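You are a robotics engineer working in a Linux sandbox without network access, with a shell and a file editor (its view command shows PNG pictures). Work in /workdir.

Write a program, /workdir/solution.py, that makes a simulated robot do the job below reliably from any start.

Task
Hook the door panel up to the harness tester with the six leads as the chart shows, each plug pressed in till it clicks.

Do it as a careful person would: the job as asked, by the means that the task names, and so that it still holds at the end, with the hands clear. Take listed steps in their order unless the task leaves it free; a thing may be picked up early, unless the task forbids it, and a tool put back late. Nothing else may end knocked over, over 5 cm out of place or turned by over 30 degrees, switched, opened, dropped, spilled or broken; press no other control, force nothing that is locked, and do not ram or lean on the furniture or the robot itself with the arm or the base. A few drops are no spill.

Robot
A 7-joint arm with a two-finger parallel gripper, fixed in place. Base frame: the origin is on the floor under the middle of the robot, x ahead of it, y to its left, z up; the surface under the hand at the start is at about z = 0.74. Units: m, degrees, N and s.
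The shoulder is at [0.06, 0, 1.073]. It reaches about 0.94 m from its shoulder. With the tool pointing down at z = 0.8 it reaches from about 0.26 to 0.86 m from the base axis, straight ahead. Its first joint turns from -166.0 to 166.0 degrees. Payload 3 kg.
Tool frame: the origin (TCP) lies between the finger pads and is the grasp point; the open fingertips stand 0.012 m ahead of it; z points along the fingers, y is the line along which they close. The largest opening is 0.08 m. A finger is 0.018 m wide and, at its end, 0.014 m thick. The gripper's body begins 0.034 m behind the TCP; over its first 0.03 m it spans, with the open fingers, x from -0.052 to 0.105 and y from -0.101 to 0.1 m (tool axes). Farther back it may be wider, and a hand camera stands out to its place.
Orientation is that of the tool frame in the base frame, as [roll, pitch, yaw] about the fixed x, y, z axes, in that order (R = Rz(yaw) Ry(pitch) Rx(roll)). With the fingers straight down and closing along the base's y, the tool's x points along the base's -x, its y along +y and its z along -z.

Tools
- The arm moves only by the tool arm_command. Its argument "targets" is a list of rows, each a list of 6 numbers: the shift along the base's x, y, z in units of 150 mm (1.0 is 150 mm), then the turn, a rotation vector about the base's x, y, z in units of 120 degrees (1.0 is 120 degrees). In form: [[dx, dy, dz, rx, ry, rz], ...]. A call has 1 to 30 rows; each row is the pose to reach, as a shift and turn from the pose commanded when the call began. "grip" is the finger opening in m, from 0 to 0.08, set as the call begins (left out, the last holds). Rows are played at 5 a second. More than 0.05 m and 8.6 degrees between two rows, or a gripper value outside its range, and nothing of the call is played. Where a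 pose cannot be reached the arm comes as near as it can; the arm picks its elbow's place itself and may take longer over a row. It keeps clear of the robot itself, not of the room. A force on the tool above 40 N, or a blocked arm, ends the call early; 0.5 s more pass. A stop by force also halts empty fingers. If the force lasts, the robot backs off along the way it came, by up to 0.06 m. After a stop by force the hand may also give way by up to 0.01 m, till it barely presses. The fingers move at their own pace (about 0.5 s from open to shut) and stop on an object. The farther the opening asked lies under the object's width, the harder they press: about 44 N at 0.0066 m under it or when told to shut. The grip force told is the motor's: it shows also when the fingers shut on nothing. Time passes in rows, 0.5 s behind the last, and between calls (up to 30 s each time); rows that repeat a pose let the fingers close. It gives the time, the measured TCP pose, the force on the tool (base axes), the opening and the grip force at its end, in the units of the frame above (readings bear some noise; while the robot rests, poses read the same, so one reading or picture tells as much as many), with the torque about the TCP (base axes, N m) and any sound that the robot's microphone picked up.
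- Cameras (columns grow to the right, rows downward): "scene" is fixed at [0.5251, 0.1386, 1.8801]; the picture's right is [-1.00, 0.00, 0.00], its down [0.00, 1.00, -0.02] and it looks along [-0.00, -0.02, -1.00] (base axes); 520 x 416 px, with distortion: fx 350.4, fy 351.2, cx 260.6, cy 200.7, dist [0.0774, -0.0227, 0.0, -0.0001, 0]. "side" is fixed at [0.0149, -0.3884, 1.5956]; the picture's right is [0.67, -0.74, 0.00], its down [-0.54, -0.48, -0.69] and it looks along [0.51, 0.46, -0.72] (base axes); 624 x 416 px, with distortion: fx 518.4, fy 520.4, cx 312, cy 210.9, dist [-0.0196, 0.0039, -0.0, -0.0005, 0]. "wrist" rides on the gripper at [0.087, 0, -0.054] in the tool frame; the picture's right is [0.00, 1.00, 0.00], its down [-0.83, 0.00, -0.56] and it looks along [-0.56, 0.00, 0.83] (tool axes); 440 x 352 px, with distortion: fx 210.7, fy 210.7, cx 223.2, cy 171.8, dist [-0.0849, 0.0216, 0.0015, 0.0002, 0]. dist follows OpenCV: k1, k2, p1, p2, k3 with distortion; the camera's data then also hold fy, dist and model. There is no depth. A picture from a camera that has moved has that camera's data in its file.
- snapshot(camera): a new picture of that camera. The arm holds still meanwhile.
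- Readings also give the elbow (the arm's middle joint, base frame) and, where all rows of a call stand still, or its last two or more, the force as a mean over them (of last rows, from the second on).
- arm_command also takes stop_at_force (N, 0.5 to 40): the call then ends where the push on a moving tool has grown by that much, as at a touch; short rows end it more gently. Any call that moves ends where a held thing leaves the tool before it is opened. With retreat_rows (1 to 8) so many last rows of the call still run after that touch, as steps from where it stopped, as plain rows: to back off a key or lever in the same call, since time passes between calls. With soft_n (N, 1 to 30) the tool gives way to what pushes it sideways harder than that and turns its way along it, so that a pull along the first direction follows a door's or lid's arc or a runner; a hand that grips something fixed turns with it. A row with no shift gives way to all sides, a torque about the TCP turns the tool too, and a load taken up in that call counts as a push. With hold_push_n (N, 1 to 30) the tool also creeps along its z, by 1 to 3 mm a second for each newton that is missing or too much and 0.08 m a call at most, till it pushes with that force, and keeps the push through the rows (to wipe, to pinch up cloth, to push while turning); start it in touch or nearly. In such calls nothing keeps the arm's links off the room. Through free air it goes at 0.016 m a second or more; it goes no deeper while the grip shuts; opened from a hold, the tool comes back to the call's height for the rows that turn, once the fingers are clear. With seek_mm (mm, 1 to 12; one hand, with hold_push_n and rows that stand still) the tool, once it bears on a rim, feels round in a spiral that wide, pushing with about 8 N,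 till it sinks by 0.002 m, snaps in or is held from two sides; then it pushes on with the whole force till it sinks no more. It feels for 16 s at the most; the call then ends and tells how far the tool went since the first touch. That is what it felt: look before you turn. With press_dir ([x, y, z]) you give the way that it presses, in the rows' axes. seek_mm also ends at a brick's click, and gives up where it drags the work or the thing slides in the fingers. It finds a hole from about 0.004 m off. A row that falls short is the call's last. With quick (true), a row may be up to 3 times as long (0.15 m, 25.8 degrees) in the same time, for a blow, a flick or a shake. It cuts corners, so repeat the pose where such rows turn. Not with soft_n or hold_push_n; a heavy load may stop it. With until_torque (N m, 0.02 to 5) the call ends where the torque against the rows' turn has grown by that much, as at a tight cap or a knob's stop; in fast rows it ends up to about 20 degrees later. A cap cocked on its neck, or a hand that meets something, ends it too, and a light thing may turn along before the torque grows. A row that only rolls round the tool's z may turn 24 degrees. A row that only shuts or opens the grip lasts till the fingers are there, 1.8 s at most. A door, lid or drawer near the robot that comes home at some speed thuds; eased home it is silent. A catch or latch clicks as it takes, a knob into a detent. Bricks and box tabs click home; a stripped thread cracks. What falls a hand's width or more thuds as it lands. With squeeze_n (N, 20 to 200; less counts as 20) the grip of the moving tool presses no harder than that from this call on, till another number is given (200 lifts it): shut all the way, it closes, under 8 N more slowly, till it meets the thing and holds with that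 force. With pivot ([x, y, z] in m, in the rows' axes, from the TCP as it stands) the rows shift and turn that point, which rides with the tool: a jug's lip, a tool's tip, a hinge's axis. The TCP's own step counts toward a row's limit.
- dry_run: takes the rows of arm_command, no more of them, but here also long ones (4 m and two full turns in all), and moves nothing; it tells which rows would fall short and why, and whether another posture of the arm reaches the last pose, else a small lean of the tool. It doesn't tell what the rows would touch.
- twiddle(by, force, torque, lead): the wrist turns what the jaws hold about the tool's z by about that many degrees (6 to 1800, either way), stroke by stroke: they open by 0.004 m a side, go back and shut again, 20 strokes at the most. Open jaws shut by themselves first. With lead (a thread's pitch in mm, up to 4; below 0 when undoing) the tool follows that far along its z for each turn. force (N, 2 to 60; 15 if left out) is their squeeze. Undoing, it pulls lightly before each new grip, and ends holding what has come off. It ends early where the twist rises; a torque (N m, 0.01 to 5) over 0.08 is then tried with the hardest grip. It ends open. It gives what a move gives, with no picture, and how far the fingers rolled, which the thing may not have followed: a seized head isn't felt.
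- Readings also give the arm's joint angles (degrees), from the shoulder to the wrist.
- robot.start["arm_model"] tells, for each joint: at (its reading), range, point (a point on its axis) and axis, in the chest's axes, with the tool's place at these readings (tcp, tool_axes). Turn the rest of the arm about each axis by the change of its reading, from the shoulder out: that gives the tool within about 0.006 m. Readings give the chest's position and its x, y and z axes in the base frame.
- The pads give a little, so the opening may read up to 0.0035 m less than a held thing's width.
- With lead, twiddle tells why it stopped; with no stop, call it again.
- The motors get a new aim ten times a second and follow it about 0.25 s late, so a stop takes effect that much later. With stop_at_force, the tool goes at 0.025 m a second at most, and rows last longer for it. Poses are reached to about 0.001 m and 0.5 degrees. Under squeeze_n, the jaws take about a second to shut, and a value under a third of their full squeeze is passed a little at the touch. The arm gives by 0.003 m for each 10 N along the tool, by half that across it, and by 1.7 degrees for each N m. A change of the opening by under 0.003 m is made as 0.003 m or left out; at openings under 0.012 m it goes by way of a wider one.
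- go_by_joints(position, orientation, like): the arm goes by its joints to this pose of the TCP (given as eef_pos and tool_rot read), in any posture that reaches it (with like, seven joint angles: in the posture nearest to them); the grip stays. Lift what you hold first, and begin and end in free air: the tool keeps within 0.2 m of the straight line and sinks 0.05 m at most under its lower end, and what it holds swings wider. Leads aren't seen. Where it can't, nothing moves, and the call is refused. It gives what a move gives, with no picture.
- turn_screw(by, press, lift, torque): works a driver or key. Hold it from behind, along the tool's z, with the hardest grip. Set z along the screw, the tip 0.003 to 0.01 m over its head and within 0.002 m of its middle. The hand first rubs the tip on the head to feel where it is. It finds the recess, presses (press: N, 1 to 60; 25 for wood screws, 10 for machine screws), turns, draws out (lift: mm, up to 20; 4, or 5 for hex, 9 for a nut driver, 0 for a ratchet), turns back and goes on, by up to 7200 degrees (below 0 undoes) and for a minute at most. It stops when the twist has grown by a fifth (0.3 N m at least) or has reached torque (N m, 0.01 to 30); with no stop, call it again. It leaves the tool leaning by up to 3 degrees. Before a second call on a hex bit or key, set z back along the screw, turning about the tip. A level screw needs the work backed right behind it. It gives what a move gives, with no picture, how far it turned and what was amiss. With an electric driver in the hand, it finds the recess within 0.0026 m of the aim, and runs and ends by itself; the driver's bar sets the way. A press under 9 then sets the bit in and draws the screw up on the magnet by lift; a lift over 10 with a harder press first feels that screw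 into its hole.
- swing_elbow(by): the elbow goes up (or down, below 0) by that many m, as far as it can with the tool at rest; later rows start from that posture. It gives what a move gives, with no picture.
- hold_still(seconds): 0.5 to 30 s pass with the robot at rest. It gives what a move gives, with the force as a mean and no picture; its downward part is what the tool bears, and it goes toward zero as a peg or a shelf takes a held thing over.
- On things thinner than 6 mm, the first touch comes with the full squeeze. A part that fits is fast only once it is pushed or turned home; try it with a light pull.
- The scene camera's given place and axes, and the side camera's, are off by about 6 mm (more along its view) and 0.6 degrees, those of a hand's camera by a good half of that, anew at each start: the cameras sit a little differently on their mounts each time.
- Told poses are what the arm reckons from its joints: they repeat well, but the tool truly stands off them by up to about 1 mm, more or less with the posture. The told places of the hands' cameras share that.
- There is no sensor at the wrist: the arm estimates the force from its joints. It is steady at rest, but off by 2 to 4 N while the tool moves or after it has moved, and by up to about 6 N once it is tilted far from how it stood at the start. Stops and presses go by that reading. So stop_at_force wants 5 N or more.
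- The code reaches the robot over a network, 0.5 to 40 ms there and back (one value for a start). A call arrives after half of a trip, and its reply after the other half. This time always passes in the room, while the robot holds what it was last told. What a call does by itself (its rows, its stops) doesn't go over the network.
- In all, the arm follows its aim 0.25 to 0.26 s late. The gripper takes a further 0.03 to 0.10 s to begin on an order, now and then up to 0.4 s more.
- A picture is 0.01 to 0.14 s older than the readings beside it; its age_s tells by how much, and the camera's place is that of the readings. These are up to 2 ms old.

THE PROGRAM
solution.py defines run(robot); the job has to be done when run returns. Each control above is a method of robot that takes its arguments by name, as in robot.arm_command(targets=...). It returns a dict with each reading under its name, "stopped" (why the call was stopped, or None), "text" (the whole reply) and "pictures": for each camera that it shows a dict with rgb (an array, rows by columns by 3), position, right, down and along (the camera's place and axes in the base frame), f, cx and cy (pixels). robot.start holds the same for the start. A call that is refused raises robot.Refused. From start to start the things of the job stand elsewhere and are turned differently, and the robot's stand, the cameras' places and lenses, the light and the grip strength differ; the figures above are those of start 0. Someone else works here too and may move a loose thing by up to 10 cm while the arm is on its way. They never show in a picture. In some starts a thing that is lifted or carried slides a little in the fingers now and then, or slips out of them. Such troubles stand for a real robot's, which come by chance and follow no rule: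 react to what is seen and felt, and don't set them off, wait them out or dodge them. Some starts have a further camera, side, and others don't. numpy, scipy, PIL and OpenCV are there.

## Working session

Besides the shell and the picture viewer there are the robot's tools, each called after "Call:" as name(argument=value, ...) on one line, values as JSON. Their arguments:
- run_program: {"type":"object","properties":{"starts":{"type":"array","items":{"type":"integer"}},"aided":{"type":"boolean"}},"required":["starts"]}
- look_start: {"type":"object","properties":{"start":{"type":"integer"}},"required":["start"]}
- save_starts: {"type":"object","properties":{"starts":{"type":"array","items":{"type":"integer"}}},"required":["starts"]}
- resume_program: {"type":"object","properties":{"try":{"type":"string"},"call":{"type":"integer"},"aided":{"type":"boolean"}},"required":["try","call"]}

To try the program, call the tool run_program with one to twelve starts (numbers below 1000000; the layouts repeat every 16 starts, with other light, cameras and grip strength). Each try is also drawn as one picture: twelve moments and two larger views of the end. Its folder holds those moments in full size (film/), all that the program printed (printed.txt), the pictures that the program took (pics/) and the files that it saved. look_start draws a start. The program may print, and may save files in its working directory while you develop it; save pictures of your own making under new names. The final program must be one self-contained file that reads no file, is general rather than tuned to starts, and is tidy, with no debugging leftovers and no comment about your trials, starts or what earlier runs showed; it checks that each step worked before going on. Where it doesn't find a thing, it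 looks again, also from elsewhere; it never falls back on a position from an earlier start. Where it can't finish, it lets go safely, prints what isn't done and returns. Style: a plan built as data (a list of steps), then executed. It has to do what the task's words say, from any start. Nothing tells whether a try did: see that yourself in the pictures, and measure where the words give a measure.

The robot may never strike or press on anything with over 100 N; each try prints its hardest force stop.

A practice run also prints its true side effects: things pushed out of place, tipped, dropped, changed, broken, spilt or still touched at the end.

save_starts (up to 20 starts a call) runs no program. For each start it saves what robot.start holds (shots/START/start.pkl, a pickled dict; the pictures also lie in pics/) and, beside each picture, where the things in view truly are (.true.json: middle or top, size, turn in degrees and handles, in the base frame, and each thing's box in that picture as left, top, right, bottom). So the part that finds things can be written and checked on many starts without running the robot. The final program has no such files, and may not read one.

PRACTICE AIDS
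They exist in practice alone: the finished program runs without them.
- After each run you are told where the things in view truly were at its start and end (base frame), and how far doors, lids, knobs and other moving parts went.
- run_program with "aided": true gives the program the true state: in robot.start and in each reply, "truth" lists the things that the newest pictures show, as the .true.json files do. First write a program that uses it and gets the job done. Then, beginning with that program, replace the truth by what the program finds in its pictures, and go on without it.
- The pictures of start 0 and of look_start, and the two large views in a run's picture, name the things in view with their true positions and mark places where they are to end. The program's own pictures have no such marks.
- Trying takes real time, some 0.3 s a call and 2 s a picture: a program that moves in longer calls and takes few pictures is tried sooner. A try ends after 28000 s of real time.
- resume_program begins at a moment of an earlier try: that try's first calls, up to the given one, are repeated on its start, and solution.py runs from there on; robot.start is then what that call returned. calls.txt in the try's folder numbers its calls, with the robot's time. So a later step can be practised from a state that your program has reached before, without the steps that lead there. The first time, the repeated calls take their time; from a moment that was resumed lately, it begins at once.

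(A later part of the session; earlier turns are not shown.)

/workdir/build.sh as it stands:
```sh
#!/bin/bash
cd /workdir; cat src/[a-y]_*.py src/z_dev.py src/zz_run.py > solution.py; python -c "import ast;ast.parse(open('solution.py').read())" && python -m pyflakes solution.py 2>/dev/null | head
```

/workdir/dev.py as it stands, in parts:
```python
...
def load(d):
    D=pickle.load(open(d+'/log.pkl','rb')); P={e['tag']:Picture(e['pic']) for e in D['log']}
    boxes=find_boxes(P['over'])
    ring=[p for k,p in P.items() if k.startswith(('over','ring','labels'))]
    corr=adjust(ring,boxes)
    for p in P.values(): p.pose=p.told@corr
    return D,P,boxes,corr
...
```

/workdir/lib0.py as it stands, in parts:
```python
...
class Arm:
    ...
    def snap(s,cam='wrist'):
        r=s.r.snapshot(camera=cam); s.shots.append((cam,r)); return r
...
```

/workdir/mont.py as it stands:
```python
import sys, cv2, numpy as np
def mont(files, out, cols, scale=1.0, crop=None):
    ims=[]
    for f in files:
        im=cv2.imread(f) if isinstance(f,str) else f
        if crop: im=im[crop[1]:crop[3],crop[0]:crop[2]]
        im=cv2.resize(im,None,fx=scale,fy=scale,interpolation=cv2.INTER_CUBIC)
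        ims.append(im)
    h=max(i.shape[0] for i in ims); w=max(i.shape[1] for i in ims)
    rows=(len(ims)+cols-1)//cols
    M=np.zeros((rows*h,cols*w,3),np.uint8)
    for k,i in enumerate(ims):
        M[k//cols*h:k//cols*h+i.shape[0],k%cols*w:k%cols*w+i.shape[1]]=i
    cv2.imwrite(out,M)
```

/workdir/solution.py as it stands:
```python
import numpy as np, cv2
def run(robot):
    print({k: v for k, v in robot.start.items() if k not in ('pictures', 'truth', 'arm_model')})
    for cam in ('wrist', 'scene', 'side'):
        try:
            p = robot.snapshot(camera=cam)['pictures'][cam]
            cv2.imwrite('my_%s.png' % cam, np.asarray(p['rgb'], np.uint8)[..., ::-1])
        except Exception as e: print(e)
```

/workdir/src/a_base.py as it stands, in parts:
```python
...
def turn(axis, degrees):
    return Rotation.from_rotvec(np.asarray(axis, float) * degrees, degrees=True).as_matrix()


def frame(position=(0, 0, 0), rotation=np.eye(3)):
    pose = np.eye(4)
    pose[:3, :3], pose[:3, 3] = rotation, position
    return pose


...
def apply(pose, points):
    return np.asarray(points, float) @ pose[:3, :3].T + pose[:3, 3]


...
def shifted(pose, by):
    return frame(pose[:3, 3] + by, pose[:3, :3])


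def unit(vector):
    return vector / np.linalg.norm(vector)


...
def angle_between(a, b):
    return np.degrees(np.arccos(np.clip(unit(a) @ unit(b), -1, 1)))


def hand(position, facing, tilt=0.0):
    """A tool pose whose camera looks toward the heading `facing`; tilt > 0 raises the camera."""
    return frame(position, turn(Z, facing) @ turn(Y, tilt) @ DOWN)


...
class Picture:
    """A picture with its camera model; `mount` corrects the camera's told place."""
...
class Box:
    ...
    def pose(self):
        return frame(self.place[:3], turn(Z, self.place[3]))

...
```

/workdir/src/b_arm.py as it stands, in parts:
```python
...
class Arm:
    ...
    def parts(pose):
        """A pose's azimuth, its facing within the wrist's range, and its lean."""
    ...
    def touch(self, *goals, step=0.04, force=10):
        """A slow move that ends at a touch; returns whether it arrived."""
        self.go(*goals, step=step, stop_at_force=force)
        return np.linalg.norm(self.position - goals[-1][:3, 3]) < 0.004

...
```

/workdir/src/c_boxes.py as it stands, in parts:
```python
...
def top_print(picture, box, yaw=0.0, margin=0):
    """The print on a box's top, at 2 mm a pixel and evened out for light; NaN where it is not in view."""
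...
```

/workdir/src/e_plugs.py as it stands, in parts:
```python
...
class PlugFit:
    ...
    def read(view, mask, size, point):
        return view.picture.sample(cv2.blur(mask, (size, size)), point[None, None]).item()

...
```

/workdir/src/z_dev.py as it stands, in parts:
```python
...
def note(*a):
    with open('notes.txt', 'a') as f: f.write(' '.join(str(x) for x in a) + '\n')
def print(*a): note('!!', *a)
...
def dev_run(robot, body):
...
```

View /workdir/v/show.png

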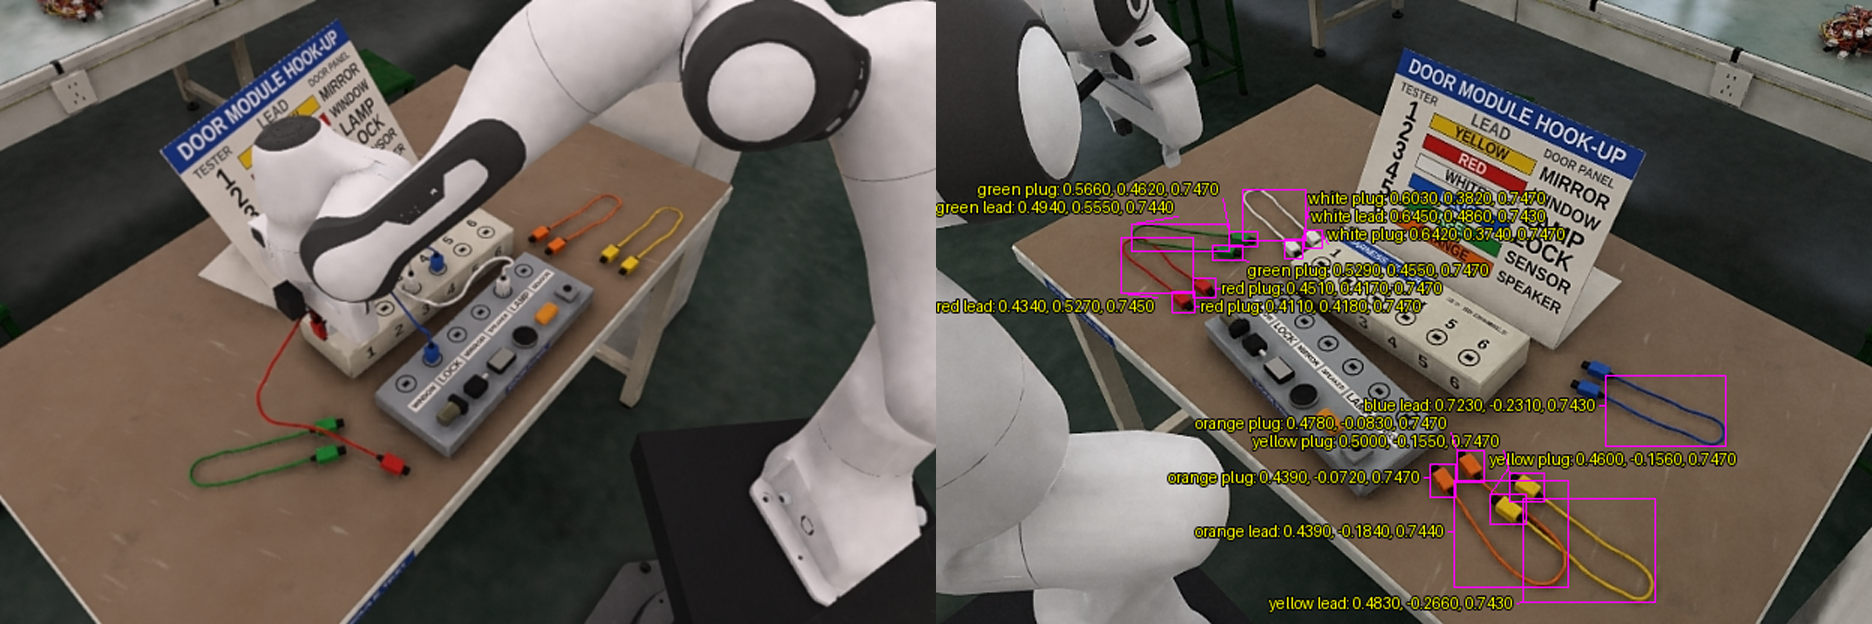

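```bash
cd /workdir && cat > src/zz_run.py <<'EOF'
def bare(robot, n):
    st = dict(robot.start)
    st['pictures'] = robot._r.snapshot(camera='wrist')['pictures']
    st['arm_model'] = pickle.load(open('/workdir/shots/%d/start.pkl' % (n % 16), 'rb'))['arm_model']
    robot.start = st
    return Job(robot)
def shots(job, tag):
    for cam in ('scene', 'side'):
        cv2.imwrite('my_%s_%s.png' % (tag, cam), job.arm.snap(cam).rgb.astype(np.uint8)[..., ::-1])
    note(tag, np.round(job.arm.position, 3), job.arm.state['contact_force'], job.arm.state['torque'], job.arm.state['stopped'])
def exp(robot):
    job = bare(robot, 29); arm = job.arm
    pull = unit(np.array(arm.state['contact_force']))
    camera = arm.told_mount[:3, 3]
    place = apply(arm.pose, camera) + unit(pull * (1, 1, 0)) * 0.03
    facing = arm.parts(arm.pose)[1]
    arm.touch(hand(place, facing, 0) @ frame(-camera)); shots(job, 'a')
    arm.go(*[hand(place, facing, -t) @ frame(-camera) for t in (15, 30, 45)]); shots(job, 'b')
    arm.touch(shifted(arm.pose, turn(Z, facing)[:, 0] * 0.09)); shots(job, 'c')
    arm.touch(shifted(arm.pose, Z * 0.1)); shots(job, 'd')
def run(robot): dev_run(robot, exp)
EOF
./build.sh
```

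```text
(no output)
```

Call:
resume_program(try="031_start29", call=279)

```text
start 29: the program ran to its end; ended at 614 s after 13 calls; force stops 0; side effects: hk red lead b is still touched; hk blue lead is still touched; picture: runs/033_start29/film.png
truly, at the start (base frame, m): red lead middle [0.027, 0.609, 0.743]; red plug middle [0.12, 0.546, 0.747], turned -80.0 degrees; red plug middle [0.136, 0.582, 0.747], turned 15.0 degrees; green lead middle [0.169, 0.741, 0.743]; green plug middle [0.172, 0.629, 0.747], turned 87.0 degrees; green plug middle [0.211, 0.637, 0.747], turned 82.0 degrees; white lead middle [0.15, 0.754, 0.745]; white plug middle [0.257, 0.713, 0.748], turned -10.0 degrees; white plug middle [0.262, 0.76, 0.748], turned -11.0 degrees; yellow lead middle [0.558, 0.084, 0.743]; yellow plug middle [0.47, 0.155, 0.747], turned -29.0 degrees; yellow plug middle [0.5, 0.181, 0.747], turned -87.0 degrees; orange lead middle [0.607, 0.19, 0.743]; orange plug middle [0.527, 0.269, 0.747], turned -35.0 degrees; orange plug middle [0.56, 0.292, 0.747], turned -93.0 degrees; blue lead middle [0.747, 0.253, 0.743]
truly, at the end (base frame, m): red lead middle [0.195, 0.621, 0.903]; red plug middle [0.146, 0.547, 0.756], turned -124.0 degrees; red plug middle [0.268, 0.663, 0.937], turned -50.0 degrees; green lead middle [0.169, 0.744, 0.743]; green plug middle [0.168, 0.634, 0.747], turned 108.0 degrees; green plug middle [0.211, 0.637, 0.747], turned 95.0 degrees; white lead middle [0.398, 0.456, 0.825]; white plug middle [0.412, 0.373, 0.783], turned 48.0 degrees; white plug middle [0.409, 0.513, 0.809], turned -138.0 degrees; yellow lead middle [0.558, 0.084, 0.743]; yellow plug middle [0.47, 0.155, 0.747], turned -29.0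 degrees; yellow plug middle [0.5, 0.181, 0.747], turned -87.0 degrees; orange lead middle [0.607, 0.19, 0.743]; orange plug middle [0.527, 0.269, 0.747], turned 151.0 degrees; orange plug middle [0.56, 0.292, 0.747], turned 150.0 degrees; blue lead middle [0.359, 0.526, 0.885]
```

```bash
cd /workdir && cat runs/033_start29/notes.txt | cut -c1-200; cat > t_my.py <<'EOF'
import cv2,numpy as np,sys,glob
d='runs/'+sys.argv[1]
tags=sorted({f.split('_')[-2] for f in glob.glob(d+'/my_*_scene.png')})
rows=[]
for cam,(y0,y1,x0,x1) in (('scene',(80,280,250,480)),('side',(60,260,130,360))):
    rows.append(np.hstack([cv2.resize(cv2.imread('%s/my_%s_%s.png'%(d,t,cam))[y0:y1,x0:x1],None,fx=2,fy=2,interpolation=cv2.INTER_CUBIC) for t in tags]))
cv2.imwrite('v/show.png',np.vstack(rows))
EOF
python t_my.py 033_start29
```

```text
a [0.317 0.607 0.868] [-0.5, -0.8, -4.6] [0.27, 0.28, -0.15] None
b [0.313 0.612 0.941] [-2.0, 0.8, -1.6] [-0.07, 0.01, -0.08] None
   call 7 exp/touch F [0, -2, -3] stopped in row 3: the force on the tool changed by as much as was aske  []
c [0.28  0.65  0.938] [0.2, -1.8, -2.9] [0.13, 0.18, -0.09] stopped in row 3: the force on the tool changed by as much as was asked; the commanded pose now lies on the row's line, as far along as the 
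   call 10 exp/touch F [0, -2, -4] stopped in row 1: the force on the tool changed by as much as was aske  []
d [0.28  0.649 0.944] [0.0, -2.2, -4.2] [0.2, 0.28, -0.23] stopped in row 1: the force on the tool changed by as much as was asked; the commanded pose now lies on the row's line, as far along as the t
END seated 0 t 614 cpu 0
```

View /workdir/v/show.png

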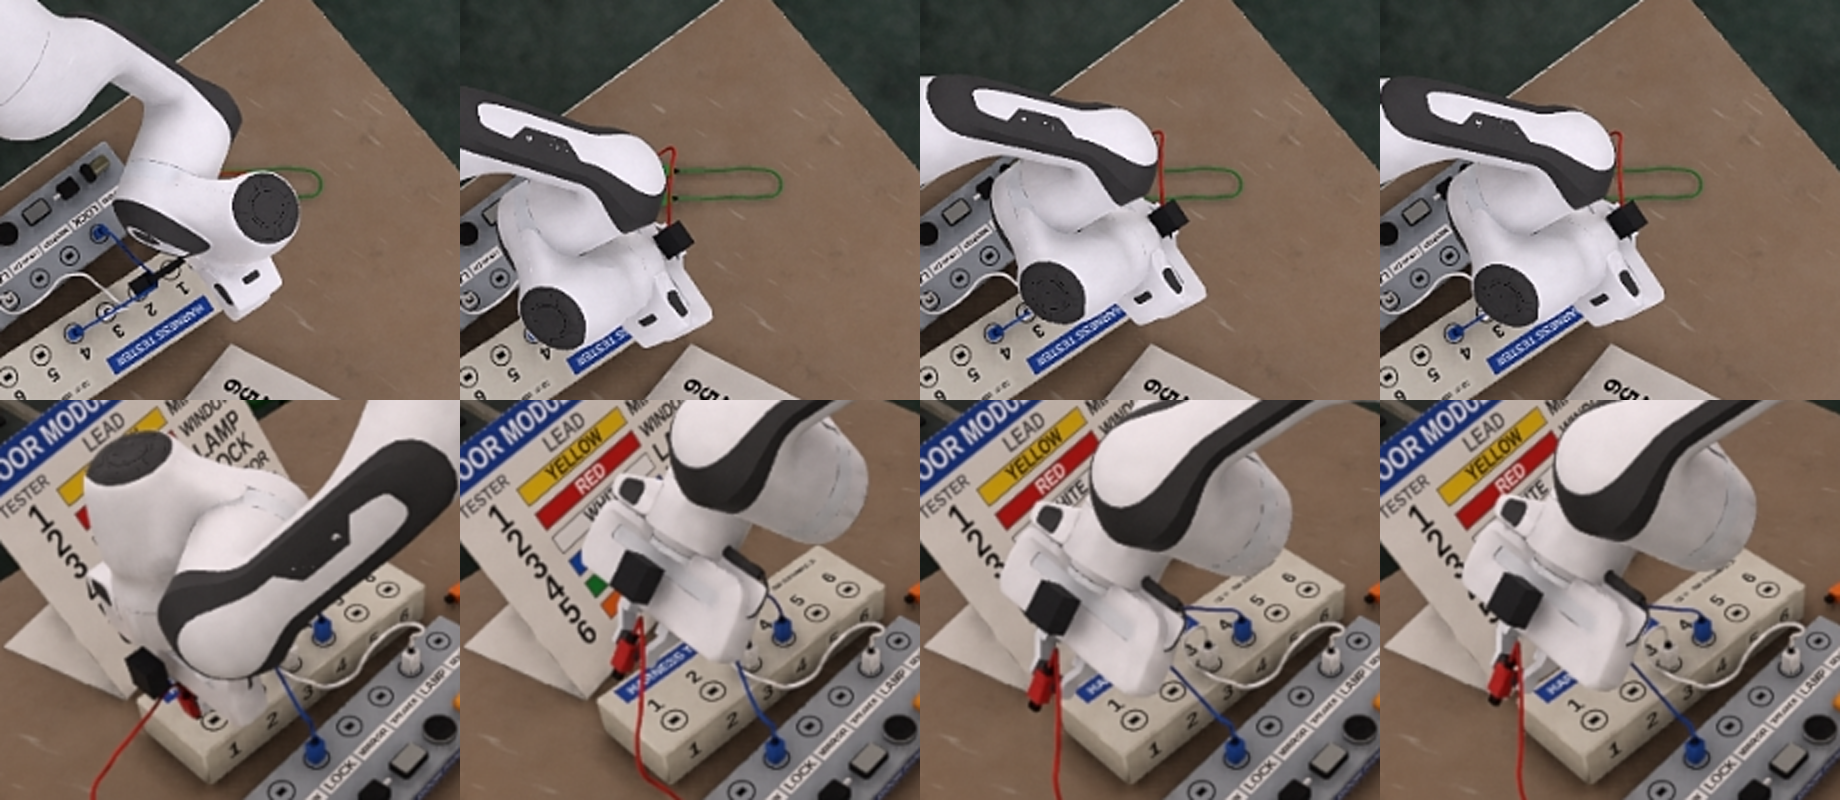

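```bash
cd /workdir && cat > src/zz_run.py <<'EOF'
def shots(job, tag):
    for cam in ('scene', 'side'):
        cv2.imwrite('my_%s_%s.png' % (tag, cam), job.arm.snap(cam).rgb.astype(np.uint8)[..., ::-1])
    note(tag, np.round(job.arm.position, 3), job.arm.state['tool_rot'], job.arm.state['stopped'])
def exp(robot):
    job = Job(robot); arm = job.arm
    for tag, place, facing, tilt in (('a', (0.38, -0.12, 1.2), 140, 0), ('b', (0.38, -0.12, 1.2), 95, 0), ('c', (0.38, -0.12, 1.2), 50, 0), ('d', (0.38, -0.12, 1.2), -40, 0)):
        arm.go(hand(place, facing, tilt)); shots(job, tag)
def run(robot): dev_run(robot, exp)
EOF
./build.sh
```

```text
(no output)
```

Call:
run_program(starts=[0], aided=true)

```text
start 0: the program ran to its end; ended at 11 s after 15 calls; force stops 0; side effects: none; picture: runs/034_start0/film.png
truly, at the start (base frame, m): red lead middle [0.434, 0.527, 0.745]; red plug middle [0.411, 0.418, 0.747], turned 69.0 degrees; red plug middle [0.451, 0.417, 0.747], turned -1.0 degrees; green lead middle [0.494, 0.555, 0.744]; green plug middle [0.529, 0.455, 0.747], turned -42.0 degrees; green plug middle [0.566, 0.462, 0.747], turned 117.0 degrees; white lead middle [0.645, 0.486, 0.743]; white plug middle [0.603, 0.382, 0.747], turned -175.0 degrees; white plug middle [0.642, 0.374, 0.747], turned -60.0 degrees; yellow lead middle [0.483, -0.266, 0.743]; yellow plug middle [0.46, -0.156, 0.747], turned 95.0 degrees; yellow plug middle [0.5, -0.155, 0.747], turned -156.0 degrees; orange lead middle [0.439, -0.184, 0.744]; orange plug middle [0.439, -0.072, 0.747], turned 70.0 degrees; orange plug middle [0.478, -0.083, 0.747], turned 105.0 degrees; blue lead middle [0.723, -0.231, 0.743]
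truly, at the end (base frame, m): red lead middle [0.434, 0.527, 0.745]; red plug middle [0.411, 0.418, 0.747], turned 69.0 degrees; red plug middle [0.451, 0.417, 0.747], turned -1.0 degrees; green lead middle [0.494, 0.555, 0.744]; green plug middle [0.529, 0.455, 0.747], turned -42.0 degrees; green plug middle [0.566, 0.462, 0.747], turned 117.0 degrees; white lead middle [0.645, 0.486, 0.743]; white plug middle [0.603, 0.382, 0.747], turned -175.0 degrees; white plug middle [0.642, 0.374, 0.747], turned -60.0 degrees; yellow lead middle [0.483, -0.266, 0.743]; yellow plug middle [0.46, -0.156, 0.747], turned 95.0 degrees; yellow plug middle [0.5, -0.155, 0.747], turned -156.0 degrees; orange lead middle [0.439, -0.184, 0.744]; orange plug middle [0.439, -0.072, 0.747], turned 70.0 degrees; orange plug middle [0.478, -0.083, 0.747], turned 105.0 degrees; blue lead middle [0.723, -0.231, 0.743]
```

```bash
cd /workdir && python -c "
import cv2,numpy as np
ims=[cv2.resize(cv2.imread('runs/034_start0/my_%s_side.png'%t)[40:330,170:480],None,fx=2,fy=2,interpolation=cv2.INTER_CUBIC) for t in 'abcd']
cv2.imwrite('v/show.png',np.vstack([np.hstack(ims[:2]),np.hstack(ims[2:])]))"
```

```text
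(no output)
```

View /workdir/v/show.png

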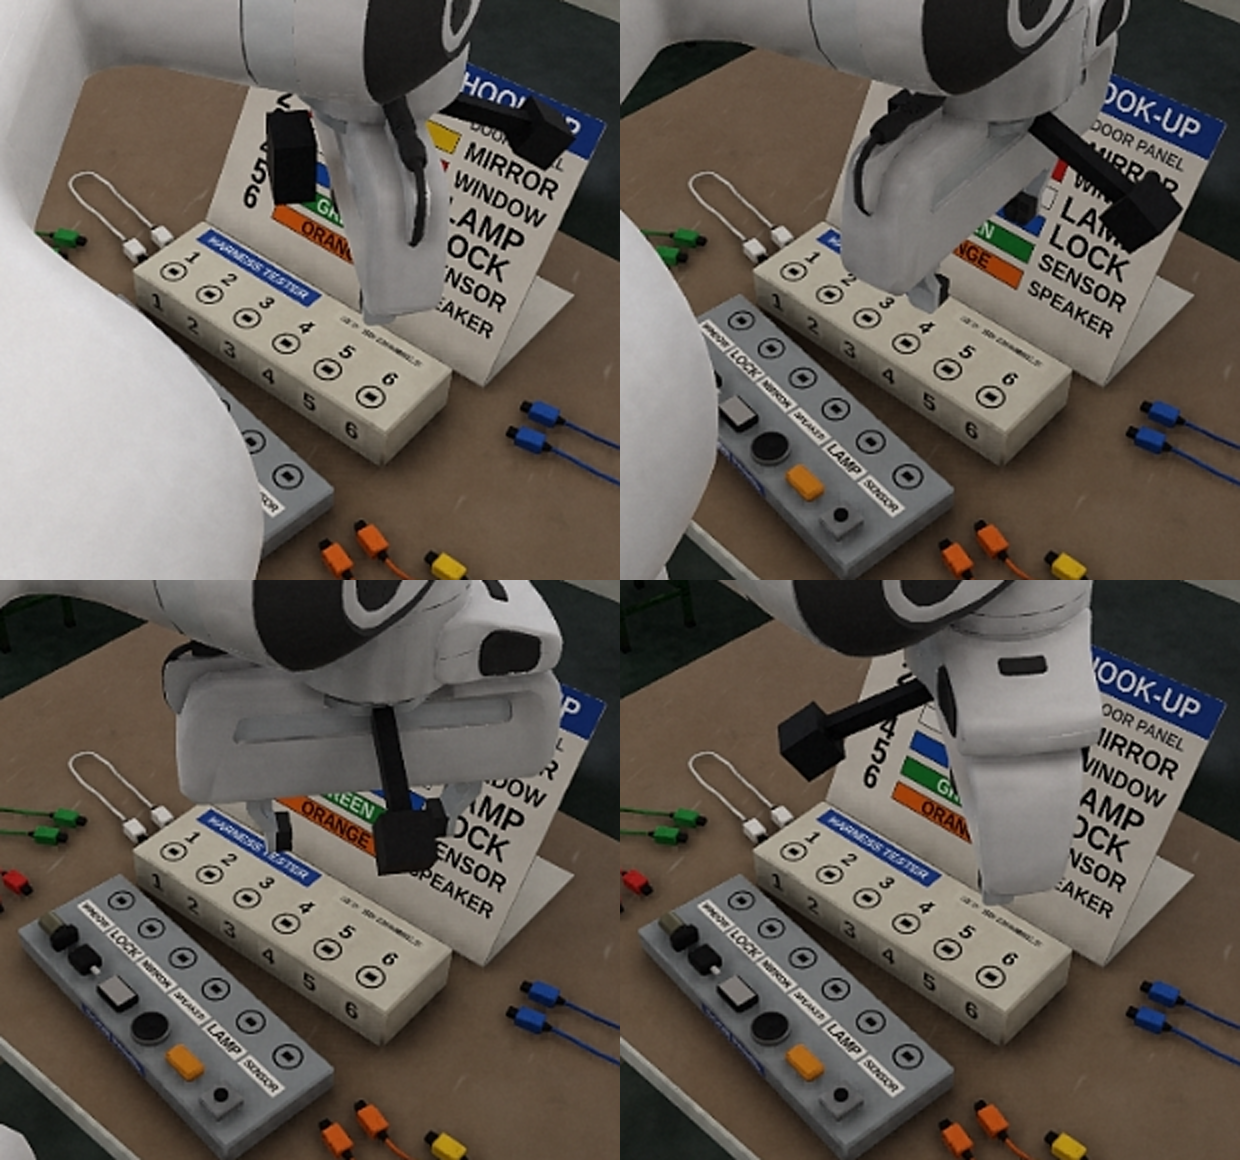

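```bash
cd /workdir && cat > src/zz_run.py <<'EOF'
def bare(robot, n):
    st = dict(robot.start)
    st['pictures'] = robot._r.snapshot(camera='wrist')['pictures']
    st['arm_model'] = pickle.load(open('/workdir/shots/%d/start.pkl' % (n % 16), 'rb'))['arm_model']
    robot.start = st
    return Job(robot)
def shots(job, tag):
    for cam in ('scene', 'side'):
        cv2.imwrite('my_%s_%s.png' % (tag, cam), job.arm.snap(cam).rgb.astype(np.uint8)[..., ::-1])
    note(tag, np.round(job.arm.position, 3), job.arm.state['contact_force'], job.arm.state['torque'], str(job.arm.state['stopped'])[:40])
def exp(robot):
    job = bare(robot, 29); arm = job.arm
    pull = unit(np.array(arm.state['contact_force']))
    camera = arm.told_mount[:3, 3]
    place = apply(arm.pose, camera) + unit(pull * (1, 1, 0)) * 0.03
    facing = arm.parts(arm.pose)[1]
    arm.touch(hand(place, facing, 0) @ frame(-camera))
    arm.go(*[hand(place, facing, -t) @ frame(-camera) for t in (15, 30, 40)]); shots(job, 'a')
    arm.touch(shifted(arm.pose, Z * (0.835 - place[2]))); shots(job, 'b')
    arm.touch(shifted(arm.pose, turn(Z, facing)[:, 0] * 0.1)); shots(job, 'c')
    arm.touch(shifted(arm.pose, Z * 0.15)); shots(job, 'd')
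def run(robot): dev_run(robot, exp)
EOF
./build.sh
```

```text
(no output)
```

Call:
resume_program(try="031_start29", call=279)

```text
start 29: the program ran to its end; ended at 619 s after 14 calls; force stops 0; side effects: hk red lead b is still touched; hk blue lead is still touched; picture: runs/035_start29/film.png
truly, at the start (base frame, m): red lead middle [0.027, 0.609, 0.743]; red plug middle [0.12, 0.546, 0.747], turned -80.0 degrees; red plug middle [0.136, 0.582, 0.747], turned 15.0 degrees; green lead middle [0.169, 0.741, 0.743]; green plug middle [0.172, 0.629, 0.747], turned 87.0 degrees; green plug middle [0.211, 0.637, 0.747], turned 82.0 degrees; white lead middle [0.15, 0.754, 0.745]; white plug middle [0.257, 0.713, 0.748], turned -10.0 degrees; white plug middle [0.262, 0.76, 0.748], turned -11.0 degrees; yellow lead middle [0.558, 0.084, 0.743]; yellow plug middle [0.47, 0.155, 0.747], turned -29.0 degrees; yellow plug middle [0.5, 0.181, 0.747], turned -87.0 degrees; orange lead middle [0.607, 0.19, 0.743]; orange plug middle [0.527, 0.269, 0.747], turned -35.0 degrees; orange plug middle [0.56, 0.292, 0.747], turned -93.0 degrees; blue lead middle [0.747, 0.253, 0.743]
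truly, at the end (base frame, m): red lead middle [0.163, 0.664, 0.86]; red plug middle [0.148, 0.555, 0.752], turned -120.0 degrees; red plug middle [0.235, 0.699, 0.867], turned -50.0 degrees; green lead middle [0.169, 0.744, 0.743]; green plug middle [0.168, 0.634, 0.747], turned 108.0 degrees; green plug middle [0.211, 0.637, 0.747], turned 95.0 degrees; white lead middle [0.398, 0.456, 0.823]; white plug middle [0.412, 0.373, 0.783], turned 48.0 degrees; white plug middle [0.409, 0.513, 0.809], turned -138.0 degrees; yellow lead middle [0.558, 0.084, 0.743]; yellow plug middle [0.47, 0.155, 0.747], turned -29.0 degrees; yellow plug middle [0.5, 0.181, 0.747], turned -87.0 degrees; orange lead middle [0.607, 0.19, 0.743]; orange plug middle [0.527, 0.269, 0.747], turned 151.0 degrees; orange plug middle [0.56, 0.292, 0.747], turned 150.0 degrees; blue lead middle [0.349, 0.544, 0.86]
```

```bash
cd /workdir && python - <<'EOF'
s=open('src/zz_run.py').read()
a=s.index('def exp'); 
s=s[:a]+'''def exp(robot):
    job = bare(robot, 29); arm = job.arm
    pull = unit(np.array(arm.state['contact_force']))
    camera = arm.told_mount[:3, 3]
    place = apply(arm.pose, camera) + unit(pull * (1, 1, 0)) * 0.05 + Z * 0.005
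    facing = arm.parts(arm.pose)[1]
    for tag, swing in zip('abcd', (50, -50, 100, -100)):
        arm.touch(hand(place, arm.parts(arm.pose)[1], 0) @ frame(-camera))
        arm.go(*[hand(place, f, 0) @ frame(-camera) for f in np.linspace(arm.parts(arm.pose)[1], facing + swing, 8)])
        free = arm.touch(shifted(arm.pose, Z * 0.12), force=8); shots(job, tag)
        if free: return note('free', swing)
def run(robot): dev_run(robot, exp)
'''
open('src/zz_run.py','w').write(s)
EOF
./build.sh
```

```text
(no output)
```

Call:
resume_program(try="031_start29", call=279)

```text
start 29: the program ran to its end; ended at 629 s after 16 calls; force stops 0; side effects: hk red lead b is still touched; picture: runs/036_start29/film.png
truly, at the start (base frame, m): red lead middle [0.027, 0.609, 0.743]; red plug middle [0.12, 0.546, 0.747], turned -80.0 degrees; red plug middle [0.136, 0.582, 0.747], turned 15.0 degrees; green lead middle [0.169, 0.741, 0.743]; green plug middle [0.172, 0.629, 0.747], turned 87.0 degrees; green plug middle [0.211, 0.637, 0.747], turned 82.0 degrees; white lead middle [0.15, 0.754, 0.745]; white plug middle [0.257, 0.713, 0.748], turned -10.0 degrees; white plug middle [0.262, 0.76, 0.748], turned -11.0 degrees; yellow lead middle [0.558, 0.084, 0.743]; yellow plug middle [0.47, 0.155, 0.747], turned -29.0 degrees; yellow plug middle [0.5, 0.181, 0.747], turned -87.0 degrees; orange lead middle [0.607, 0.19, 0.743]; orange plug middle [0.527, 0.269, 0.747], turned -35.0 degrees; orange plug middle [0.56, 0.292, 0.747], turned -93.0 degrees; blue lead middle [0.747, 0.253, 0.743]
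truly, at the end (base frame, m): red lead middle [0.245, 0.452, 0.906]; red plug middle [0.17, 0.532, 0.756], turned -59.0 degrees; red plug middle [0.329, 0.447, 0.968], turned 50.0 degrees; green lead middle [0.169, 0.744, 0.743]; green plug middle [0.168, 0.634, 0.747], turned 108.0 degrees; green plug middle [0.211, 0.637, 0.747], turned 95.0 degrees; white lead middle [0.398, 0.456, 0.825]; white plug middle [0.412, 0.373, 0.783], turned 48.0 degrees; white plug middle [0.409, 0.513, 0.809], turned -138.0 degrees; yellow lead middle [0.558, 0.084, 0.743]; yellow plug middle [0.47, 0.155, 0.747], turned -29.0 degrees; yellow plug middle [0.5, 0.181, 0.747], turned -87.0 degrees; orange lead middle [0.607, 0.19, 0.743]; orange plug middle [0.527, 0.269, 0.747], turned 151.0 degrees; orange plug middle [0.56, 0.292, 0.747], turned 150.0 degrees; blue lead middle [0.369, 0.499, 0.891]
```

```bash
cd /workdir && cat runs/036_start29/notes.txt | cut -c1-150; python t_my.py 036_start29
```

```text
   call 3 exp/touch F [0, -2, -3] stopped in row 1: the force on the tool changed by as much as was aske  []
a [0.301 0.517 0.881] [0.1, -1.7, -3.0] [0.21, 0.25, -0.09] stopped in row 1: the force on the tool 
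   call 8 exp/touch F [-1, -1, -4] stopped in row 1: the force on the tool changed by as much as was aske  []
b [0.402 0.605 0.881] [-0.6, -1.2, -4.0] [0.47, 0.03, -0.05] stopped in row 1: the force on the tool 
c [0.333 0.452 0.987] [-0.5, -0.5, -2.4] [0.06, 0.05, -0.03] None
free 100
END seated 0 t 629 cpu 0
```

View /workdir/v/show.png

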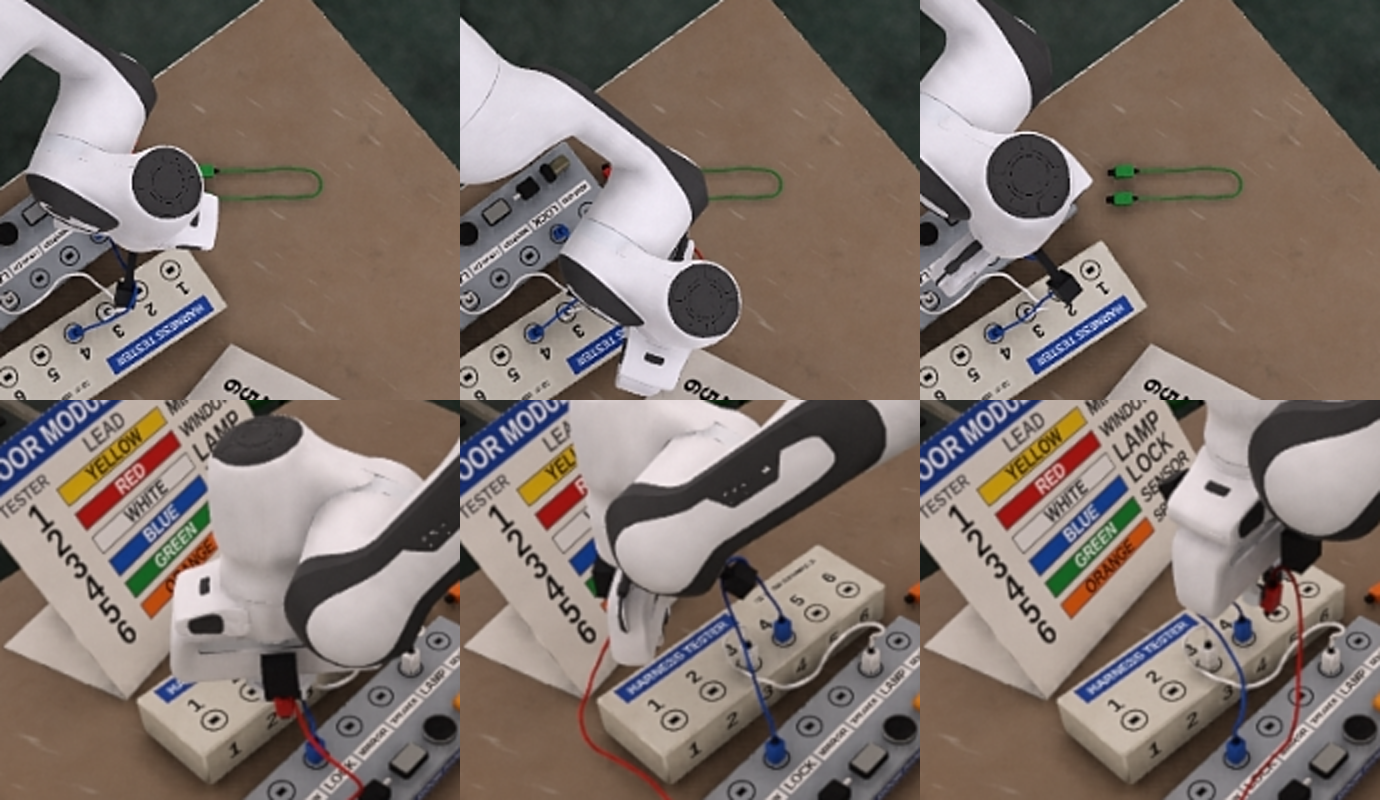

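```bash
cd /workdir && cat dev.py | head -40; cat > t_fol.py <<'EOF'
from dev import *
import time
def likeness(picture, box, place):
    print_ = top_print(picture, Box(box.name, *place))
    seen = np.isfinite(print_)
    return np.corrcoef(print_[seen], box.face[seen])[0, 1], seen.mean()
for run in sys.argv[1:]:
    D=pickle.load(open('runs/%s/log.pkl'%run,'rb'))
    if not D.get('faces'): print(run,'no faces'); continue
    boxes=[Box('tester',*D['bench'][0]),Box('panel',*D['bench'][1])]
    for b,f in zip(boxes,D['faces']): b.face=f
    for e in D['log']:
        if e['kind']!='pic' or e['cam']!='wrist': continue
        p=Picture(e['pic'],D['corr']); out=''
        for b in boxes:
            if np.isnan(top_print(p,b)).mean()>0.6: continue
            t=time.time()
            s0,share=likeness(p,b,b.place)
            fit=minimize(lambda v:-likeness(p,b,b.place+np.r_[v[0]*1e-3,v[1]*1e-3,0,v[2]*0.4])[0],np.zeros(3),method='Nelder-Mead',options=dict(initial_simplex=np.vstack([np.zeros(3),np.eye(3)*1.5]),xatol=0.1,fatol=1e-3))
            out+=' | %s d%.2f a%2.0f seen %.2f %.2f->%.2f %s'%(b.name[0],np.linalg.norm(b.place[:3]-p.pose[:3,3]),angle_between(b.place[:3]-p.pose[:3,3],-Z),share,s0,-fit.fun,np.round(fit.x,1))
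        if out: print(run,e['n'],'/'.join(e['stack'])[-20:],out)
EOF
python t_fol.py 024_start22 026_start22 019_start16 011_start0 2>&1 | head -60
```

```text
import pickle,sys,time,glob,json
for f in sorted(glob.glob('/workdir/src/[a-y]_*.py')): exec(open(f).read(),globals())
from mont import mont
np.set_printoptions(precision=4,suppress=True,linewidth=160)
def load(d):
    D=pickle.load(open(d+'/log.pkl','rb')); P={e['tag']:Picture(e['pic']) for e in D['log']}
    boxes=find_boxes(P['over'])
    ring=[p for k,p in P.items() if k.startswith(('over','ring','labels'))]
    corr=adjust(ring,boxes)
    for p in P.values(): p.pose=p.told@corr
    return D,P,boxes,corr
def balance_of(p,panel):
    lab=p.sample(p.rgb,plane_points(panel.pose,np.arange(-0.16,0.16,0.001),np.arange(-0.04,-0.027,0.001))).reshape(-1,3)
    g=lab.sum(1); w=lab[g>np.percentile(g,70)].mean(0); return w.mean()/w
def draw(im,p,T,sc=1,col=(255,255,0),off=(0,0)):
    for part in PLUG_PARTS[:3]:
        uv=(p.project(apply(T,part))-off+0.5)*sc-0.5
        for a,b in EDGES: cv2.line(im,tuple(np.rint(uv[a]*16).astype(int)),tuple(np.rint(uv[b]*16).astype(int)),col,1,cv2.LINE_AA,4)
def crop(p,T,r=32,sc=4):
    u,v=np.rint(p.project(T[:3,3])).astype(int)
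    big=cv2.copyMakeBorder(p.rgb[...,::-1].astype(np.uint8),400,400,400,400,0)
    u=np.clip(u,-300,700);v=np.clip(v,-300,600)
    im=cv2.resize(big[v-r+400:v+r+400,u-r+400:u+r+400],None,fx=sc,fy=sc,interpolation=cv2.INTER_CUBIC); draw(im,p,T,sc,off=(u-r,v-r)); return im
class Fake:
    def __init__(s): s.start=pickle.load(open(sorted(glob.glob('/workdir/shots/*/start.pkl'))[0],'rb'))
def offline(rundir,call,start=None):
    """A Job as it stood at a logged call (views = the two newest look pictures)."""
    D=pickle.load(open('/workdir/runs/%s/log.pkl'%rundir,'rb')); f=Fake()
    k=int(rundir.split('start')[1])
    for cand in (k,k%16):
        if glob.glob('/workdir/shots/%d/start.pkl'%cand): f.start=pickle.load(open('/workdir/shots/%d/start.pkl'%cand,'rb')); break
    job=Job(f); job.arm.correction,job.balance,job.wiring=D['corr'],D['balance'],D['wiring']
    b=job.bench=Bench(Box('tester',*D['bench'][0]),Box('panel',*D['bench'][1]),D['bench'][2])
    e=[e for e in D['log'] if e['kind']=='state' and e['n']<=call][-1]
    for box,face,place in zip(b.boxes,D['faces'],e['places']): box.face,box.place=face,place
    b.seated={(getattr(b,k[0]),k[1]):v for k,v in e['seated'].items()}
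    job.last_seen=dict(e['last_seen']); b.litter={k:np.float32(v) for k,v in e['litter'].items()}; job.lead=e['tag'][0]
    job.views=[]
    for e in [e for e in D['log'] if e['kind']=='pic' and e['n']<=call and 'look_at' in e['stack']][-2:]:
        job.arm.state=dict([m for m in D['log'] if m['kind']=='move' and m['n']<e['n']][-1]['r'])
024_start22 193 exp/aim/measure  | t d0.16 a42 seen 0.87 0.90->0.90 [ 0.3  0.1 -0.2] | p d0.24 a53 seen 1.00 0.51->0.52 [-0.1 -0.2 -0.5]
024_start22 196 exp  | t d0.14 a57 seen 0.76 0.77->0.78 [ 0.   0.4 -0.5] | p d0.23 a63 seen 1.00 0.21->0.22 [-0.5 -0.1 -1. ]
024_start22 198 exp  | t d0.12 a47 seen 0.58 0.85->0.86 [ 0.2  0.4 -0.3] | p d0.20 a58 seen 0.98 0.34->0.35 [ 0.   0.  -0.6]
024_start22 200 exp  | t d0.13 a53 seen 0.69 0.81->0.84 [ 0.4  0.6 -0.3] | p d0.22 a61 seen 1.00 0.31->0.31 [-0.   0.2 -0.3]
024_start22 202 exp  | t d0.16 a41 seen 0.86 0.92->0.92 [ 0.2  0.1 -0.2] | p d0.24 a52 seen 1.00 0.46->0.46 [-0.1 -0.2 -0.4]
024_start22 203 exp/aim/measure  | t d0.16 a41 seen 0.86 0.91->0.92 [ 0.2  0.2 -0.2] | p d0.24 a52 seen 1.00 0.46->0.46 [ 0.  -0.1 -0.4]
024_start22 206 exp  | t d0.14 a57 seen 0.75 0.78->0.79 [ 0.   0.2 -0.5] | p d0.23 a63 seen 1.00 0.22->0.22 [-0.  -0.1 -0.9]
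024_start22 208 exp  | t d0.10 a40 seen 0.44 0.83->0.85 [ 0.7  0.2 -0.1] | p d0.18 a55 seen 0.96 0.41->0.42 [ 0.5 -0.1 -0.6]
024_start22 210 exp  | t d0.13 a53 seen 0.69 0.83->0.83 [-0.1  0.2 -0.4] | p d0.22 a61 seen 1.00 0.29->0.31 [-0.7 -0.5 -0.6]
024_start22 212 exp  | t d0.16 a41 seen 0.87 0.90->0.91 [ 0.   0.4 -0.3] | p d0.24 a52 seen 1.00 0.46->0.48 [-0.2  0.1 -0.6]
024_start22 213 exp/aim/measure  | t d0.16 a41 seen 0.87 0.90->0.91 [ 0.1  0.4 -0.3] | p d0.24 a52 seen 1.00 0.46->0.47 [-0.1  0.2 -0.5]
024_start22 216 exp  | t d0.12 a47 seen 0.61 0.84->0.84 [ 0.   0.3 -0.2] | p d0.20 a58 seen 0.98 0.33->0.34 [-0.2 -0.1 -0.6]
024_start22 218 exp  | t d0.15 a58 seen 0.78 0.73->0.74 [-0.1  0.3 -0.4] | p d0.23 a63 seen 1.00 0.19->0.20 [-0.3 -0.5 -0.8]
024_start22 220 exp  | t d0.13 a53 seen 0.70 0.80->0.82 [ 0.4  0.3 -0.2] | p d0.22 a61 seen 1.00 0.30->0.31 [ 0.2 -0.2 -0.7]
024_start22 222 exp  | t d0.16 a40 seen 0.87 0.90->0.91 [ 0.2  0.3 -0.1] | p d0.24 a52 seen 1.00 0.49->0.50 [-0.1  0.  -0.5]
024_start22 223 exp/aim/measure  | t d0.16 a40 seen 0.87 0.89->0.91 [ 0.3  0.3 -0.2] | p d0.24 a52 seen 1.00 0.49->0.50 [-0.   0.  -0.7]
024_start22 226 exp  | t d0.12 a48 seen 0.61 0.83->0.84 [ 0.5  0.2 -0.3] | p d0.20 a59 seen 0.99 0.35->0.36 [-0.   0.  -0.6]
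024_start22 228 exp  | t d0.17 a62 seen 0.85 0.69->0.70 [-0.3 -0.2 -0.5] | p d0.25 a66 seen 1.00 0.09->0.13 [-1.9 -1.6 -1.1]
024_start22 230 exp  | t d0.13 a53 seen 0.70 0.81->0.82 [ 0.4  0.  -0.4] | p d0.22 a61 seen 1.00 0.29->0.30 [ 0.1 -0.7 -0.6]
024_start22 232 exp  | t d0.16 a41 seen 0.87 0.90->0.91 [ 0.2  0.2 -0.3] | p d0.24 a52 seen 1.00 0.48->0.49 [-0.1 -0.1 -0.5]
024_start22 233 exp/aim/measure  | t d0.16 a41 seen 0.87 0.90->0.91 [ 0.1  0.2 -0.2] | p d0.24 a52 seen 1.00 0.48->0.49 [-0.2 -0.1 -0.5]
024_start22 234   | t d0.16 a41 seen 0.87 0.90->0.91 [ 0.2  0.2 -0.2] | p d0.24 a52 seen 1.00 0.48->0.49 [-0.2 -0.1 -0.4]
026_start22 195 <lambda>/aim/measure  | t d0.16 a41 seen 0.86 0.89->0.91 [ 0.2  0.3 -0.2] | p d0.24 a52 seen 1.00 0.51->0.52 [ 0.1  0.1 -0.5]
026_start22 200 exp  | t d0.13 a60 seen 0.64 0.70->0.72 [ 0.4  0.2 -0.5] | p d0.21 a65 seen 0.99 0.20->0.21 [ 0.3 -0.6 -1. ]
026_start22 202 exp/seat/looks_home  | t d0.13 a60 seen 0.64 0.73->0.74 [ 0.3  0.2 -0.6] | p d0.21 a65 seen 0.99 0.19->0.21 [ 0.  -1.1 -1. ]
026_start22 207 exp/seat/<lambda>  | t d0.12 a48 seen 0.64 0.76->0.77 [ 0.2  0.3 -0.2] | p d0.20 a58 seen 0.98 0.29->0.30 [-0.1  0.1 -0.8]
026_start22 213 exp  | t d0.13 a43 seen 0.73 0.85->0.85 [ 0.1  0.2 -0.1] | p d0.21 a54 seen 1.00 0.34->0.34 [-0.  -0.2 -0.5]
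026_start22 215 exp  | t d0.16 a35 seen 0.86 0.83->0.84 [ 0.3  0.2 -0.1] | p d0.23 a48 seen 1.00 0.49->0.49 [ 0.2 -0.1 -0.3]
026_start22 222 <lambda>/aim/measure  | t d0.17 a48 seen 0.69 0.90->0.91 [ 0.2  0.3 -0.2] | p d0.25 a55 seen 0.97 0.47->0.47 [ 0.   0.3 -0.7]
026_start22 227 exp  | t d0.14 a63 seen 0.56 0.78->0.78 [ 0.2  0.2 -0.2] | p d0.23 a66 seen 0.86 0.30->0.30 [-0.4  0.5 -0.1]
026_start22 229 exp/seat/looks_home  | t d0.14 a63 seen 0.56 0.78->0.78 [ 0.1  0.1 -0.2] | p d0.23 a66 seen 0.86 0.23->0.24 [-0.3  0.5 -0.1]
026_start22 247 exp/seat/<lambda>  | t d0.14 a55 seen 0.57 0.79->0.81 [ 0.3  0.4 -0.1] | p d0.22 a61 seen 0.82 0.22->0.23 [ 0.3  0.1 -1.2]
026_start22 261 exp  | t d0.16 a50 seen 0.64 0.84->0.85 [ 0.1  0.5 -0.3] | p d0.23 a58 seen 0.88 0.24->0.25 [-0.4  0.3 -0.8]
026_start22 263 exp  | t d0.18 a43 seen 0.72 0.85->0.86 [ 0.   0.4 -0.2] | p d0.25 a52 seen 0.96 0.37->0.37 [-0.2  0.1 -0.3]
026_start22 270 <lambda>/aim/measure  | t d0.16 a41 seen 0.83 0.91->0.91 [ 0.1  0.2 -0.2] | p d0.23 a52 seen 1.00 0.48->0.49 [-0.4  0.1 -0.5]
026_start22 275 exp  | t d0.12 a54 seen 0.61 0.71->0.72 [-0.   0.1 -0.6] | p d0.20 a62 seen 0.98 0.30->0.31 [-0.6 -0.3 -0.7]
026_start22 277 exp/seat/looks_home  | t d0.12 a54 seen 0.61 0.74->0.74 [ 0.   0.1 -0.6] | p d0.20 a62 seen 0.98 0.27->0.28 [-0.7 -0.2 -0.6]
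026_start22 282 exp/seat/<lambda>  | t d0.12 a48 seen 0.65 0.75->0.76 [ 0.4  0.3 -0.1] | p d0.20 a58 seen 0.98 0.27->0.28 [-0.  -0.4 -0.6]
026_start22 288 exp  | t d0.13 a42 seen 0.73 0.81->0.82 [ 0.   0.3 -0.2] | p d0.21 a54 seen 1.00 0.32->0.33 [ 0.  -0.2 -0.3]
026_start22 290 exp  | t d0.16 a35 seen 0.87 0.84->0.85 [ 0.5 -0.1 -0.1] | p d0.23 a48 seen 1.00 0.35->0.36 [ 0.4 -0.2 -0.5]
026_start22 291   | t d0.16 a35 seen 0.87 0.84->0.85 [ 0.4  0.2 -0. ] | p d0.23 a48 seen 1.00 0.35->0.36 [ 0.3 -0.1 -0.6]
019_start16 327 dev_run/body/tr  | t d0.15 a68 seen 0.72 0.28->0.30 [-1.2 -0.1 -0.3]
019_start16 329 dev_run/body/tr  | t d0.15 a68 seen 0.72 0.27->0.30 [-1.1 -0.2 -0.4]
019_start16 331 dev_run/body/tr  | t d0.15 a68 seen 0.72 0.28->0.30 [-1.2 -0.1  0.1]
019_start16 333 dev_run/body/tr  | t d0.15 a68 seen 0.72 0.28->0.30 [-1.1 -0.1 -0.1]
019_start16 336 dev_run/body/tr  | t d0.28 a32 seen 1.00 0.63->0.63 [-0.3 -0.2  0.2]
019_start16 338 dev_run/body/tr  | t d0.21 a26 seen 0.85 0.64->0.64 [ 0.1 -0.1 -0.1] | p d0.27 a37 seen 0.88 0.59->0.59 [ 0.1 -0.4 -0. ]
019_start16 340 dev_run/body/tr  | t d0.19 a16 seen 0.89 0.58->0.58 [ 0.1 -0.2 -0. ] | p d0.25 a31 seen 1.00 0.54->0.55 [-0.3  0.1  0.1]
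019_start16 342 dev_run/body/tr  | t d0.22 a32 seen 0.73 0.68->0.69 [-0.3 -0.2 -0. ] | p d0.27 a39 seen 0.54 0.53->0.53 [-0.1 -0.4 -0.6]
019_start16 345 dev_run/body/tr  | t d0.21 a26 seen 0.87 0.61->0.62 [-0.6 -0.1  0.4] | p d0.24 a27 seen 0.93 0.47->0.47 [-0.1  0.2 -0.1]
011_start0 no faces
```

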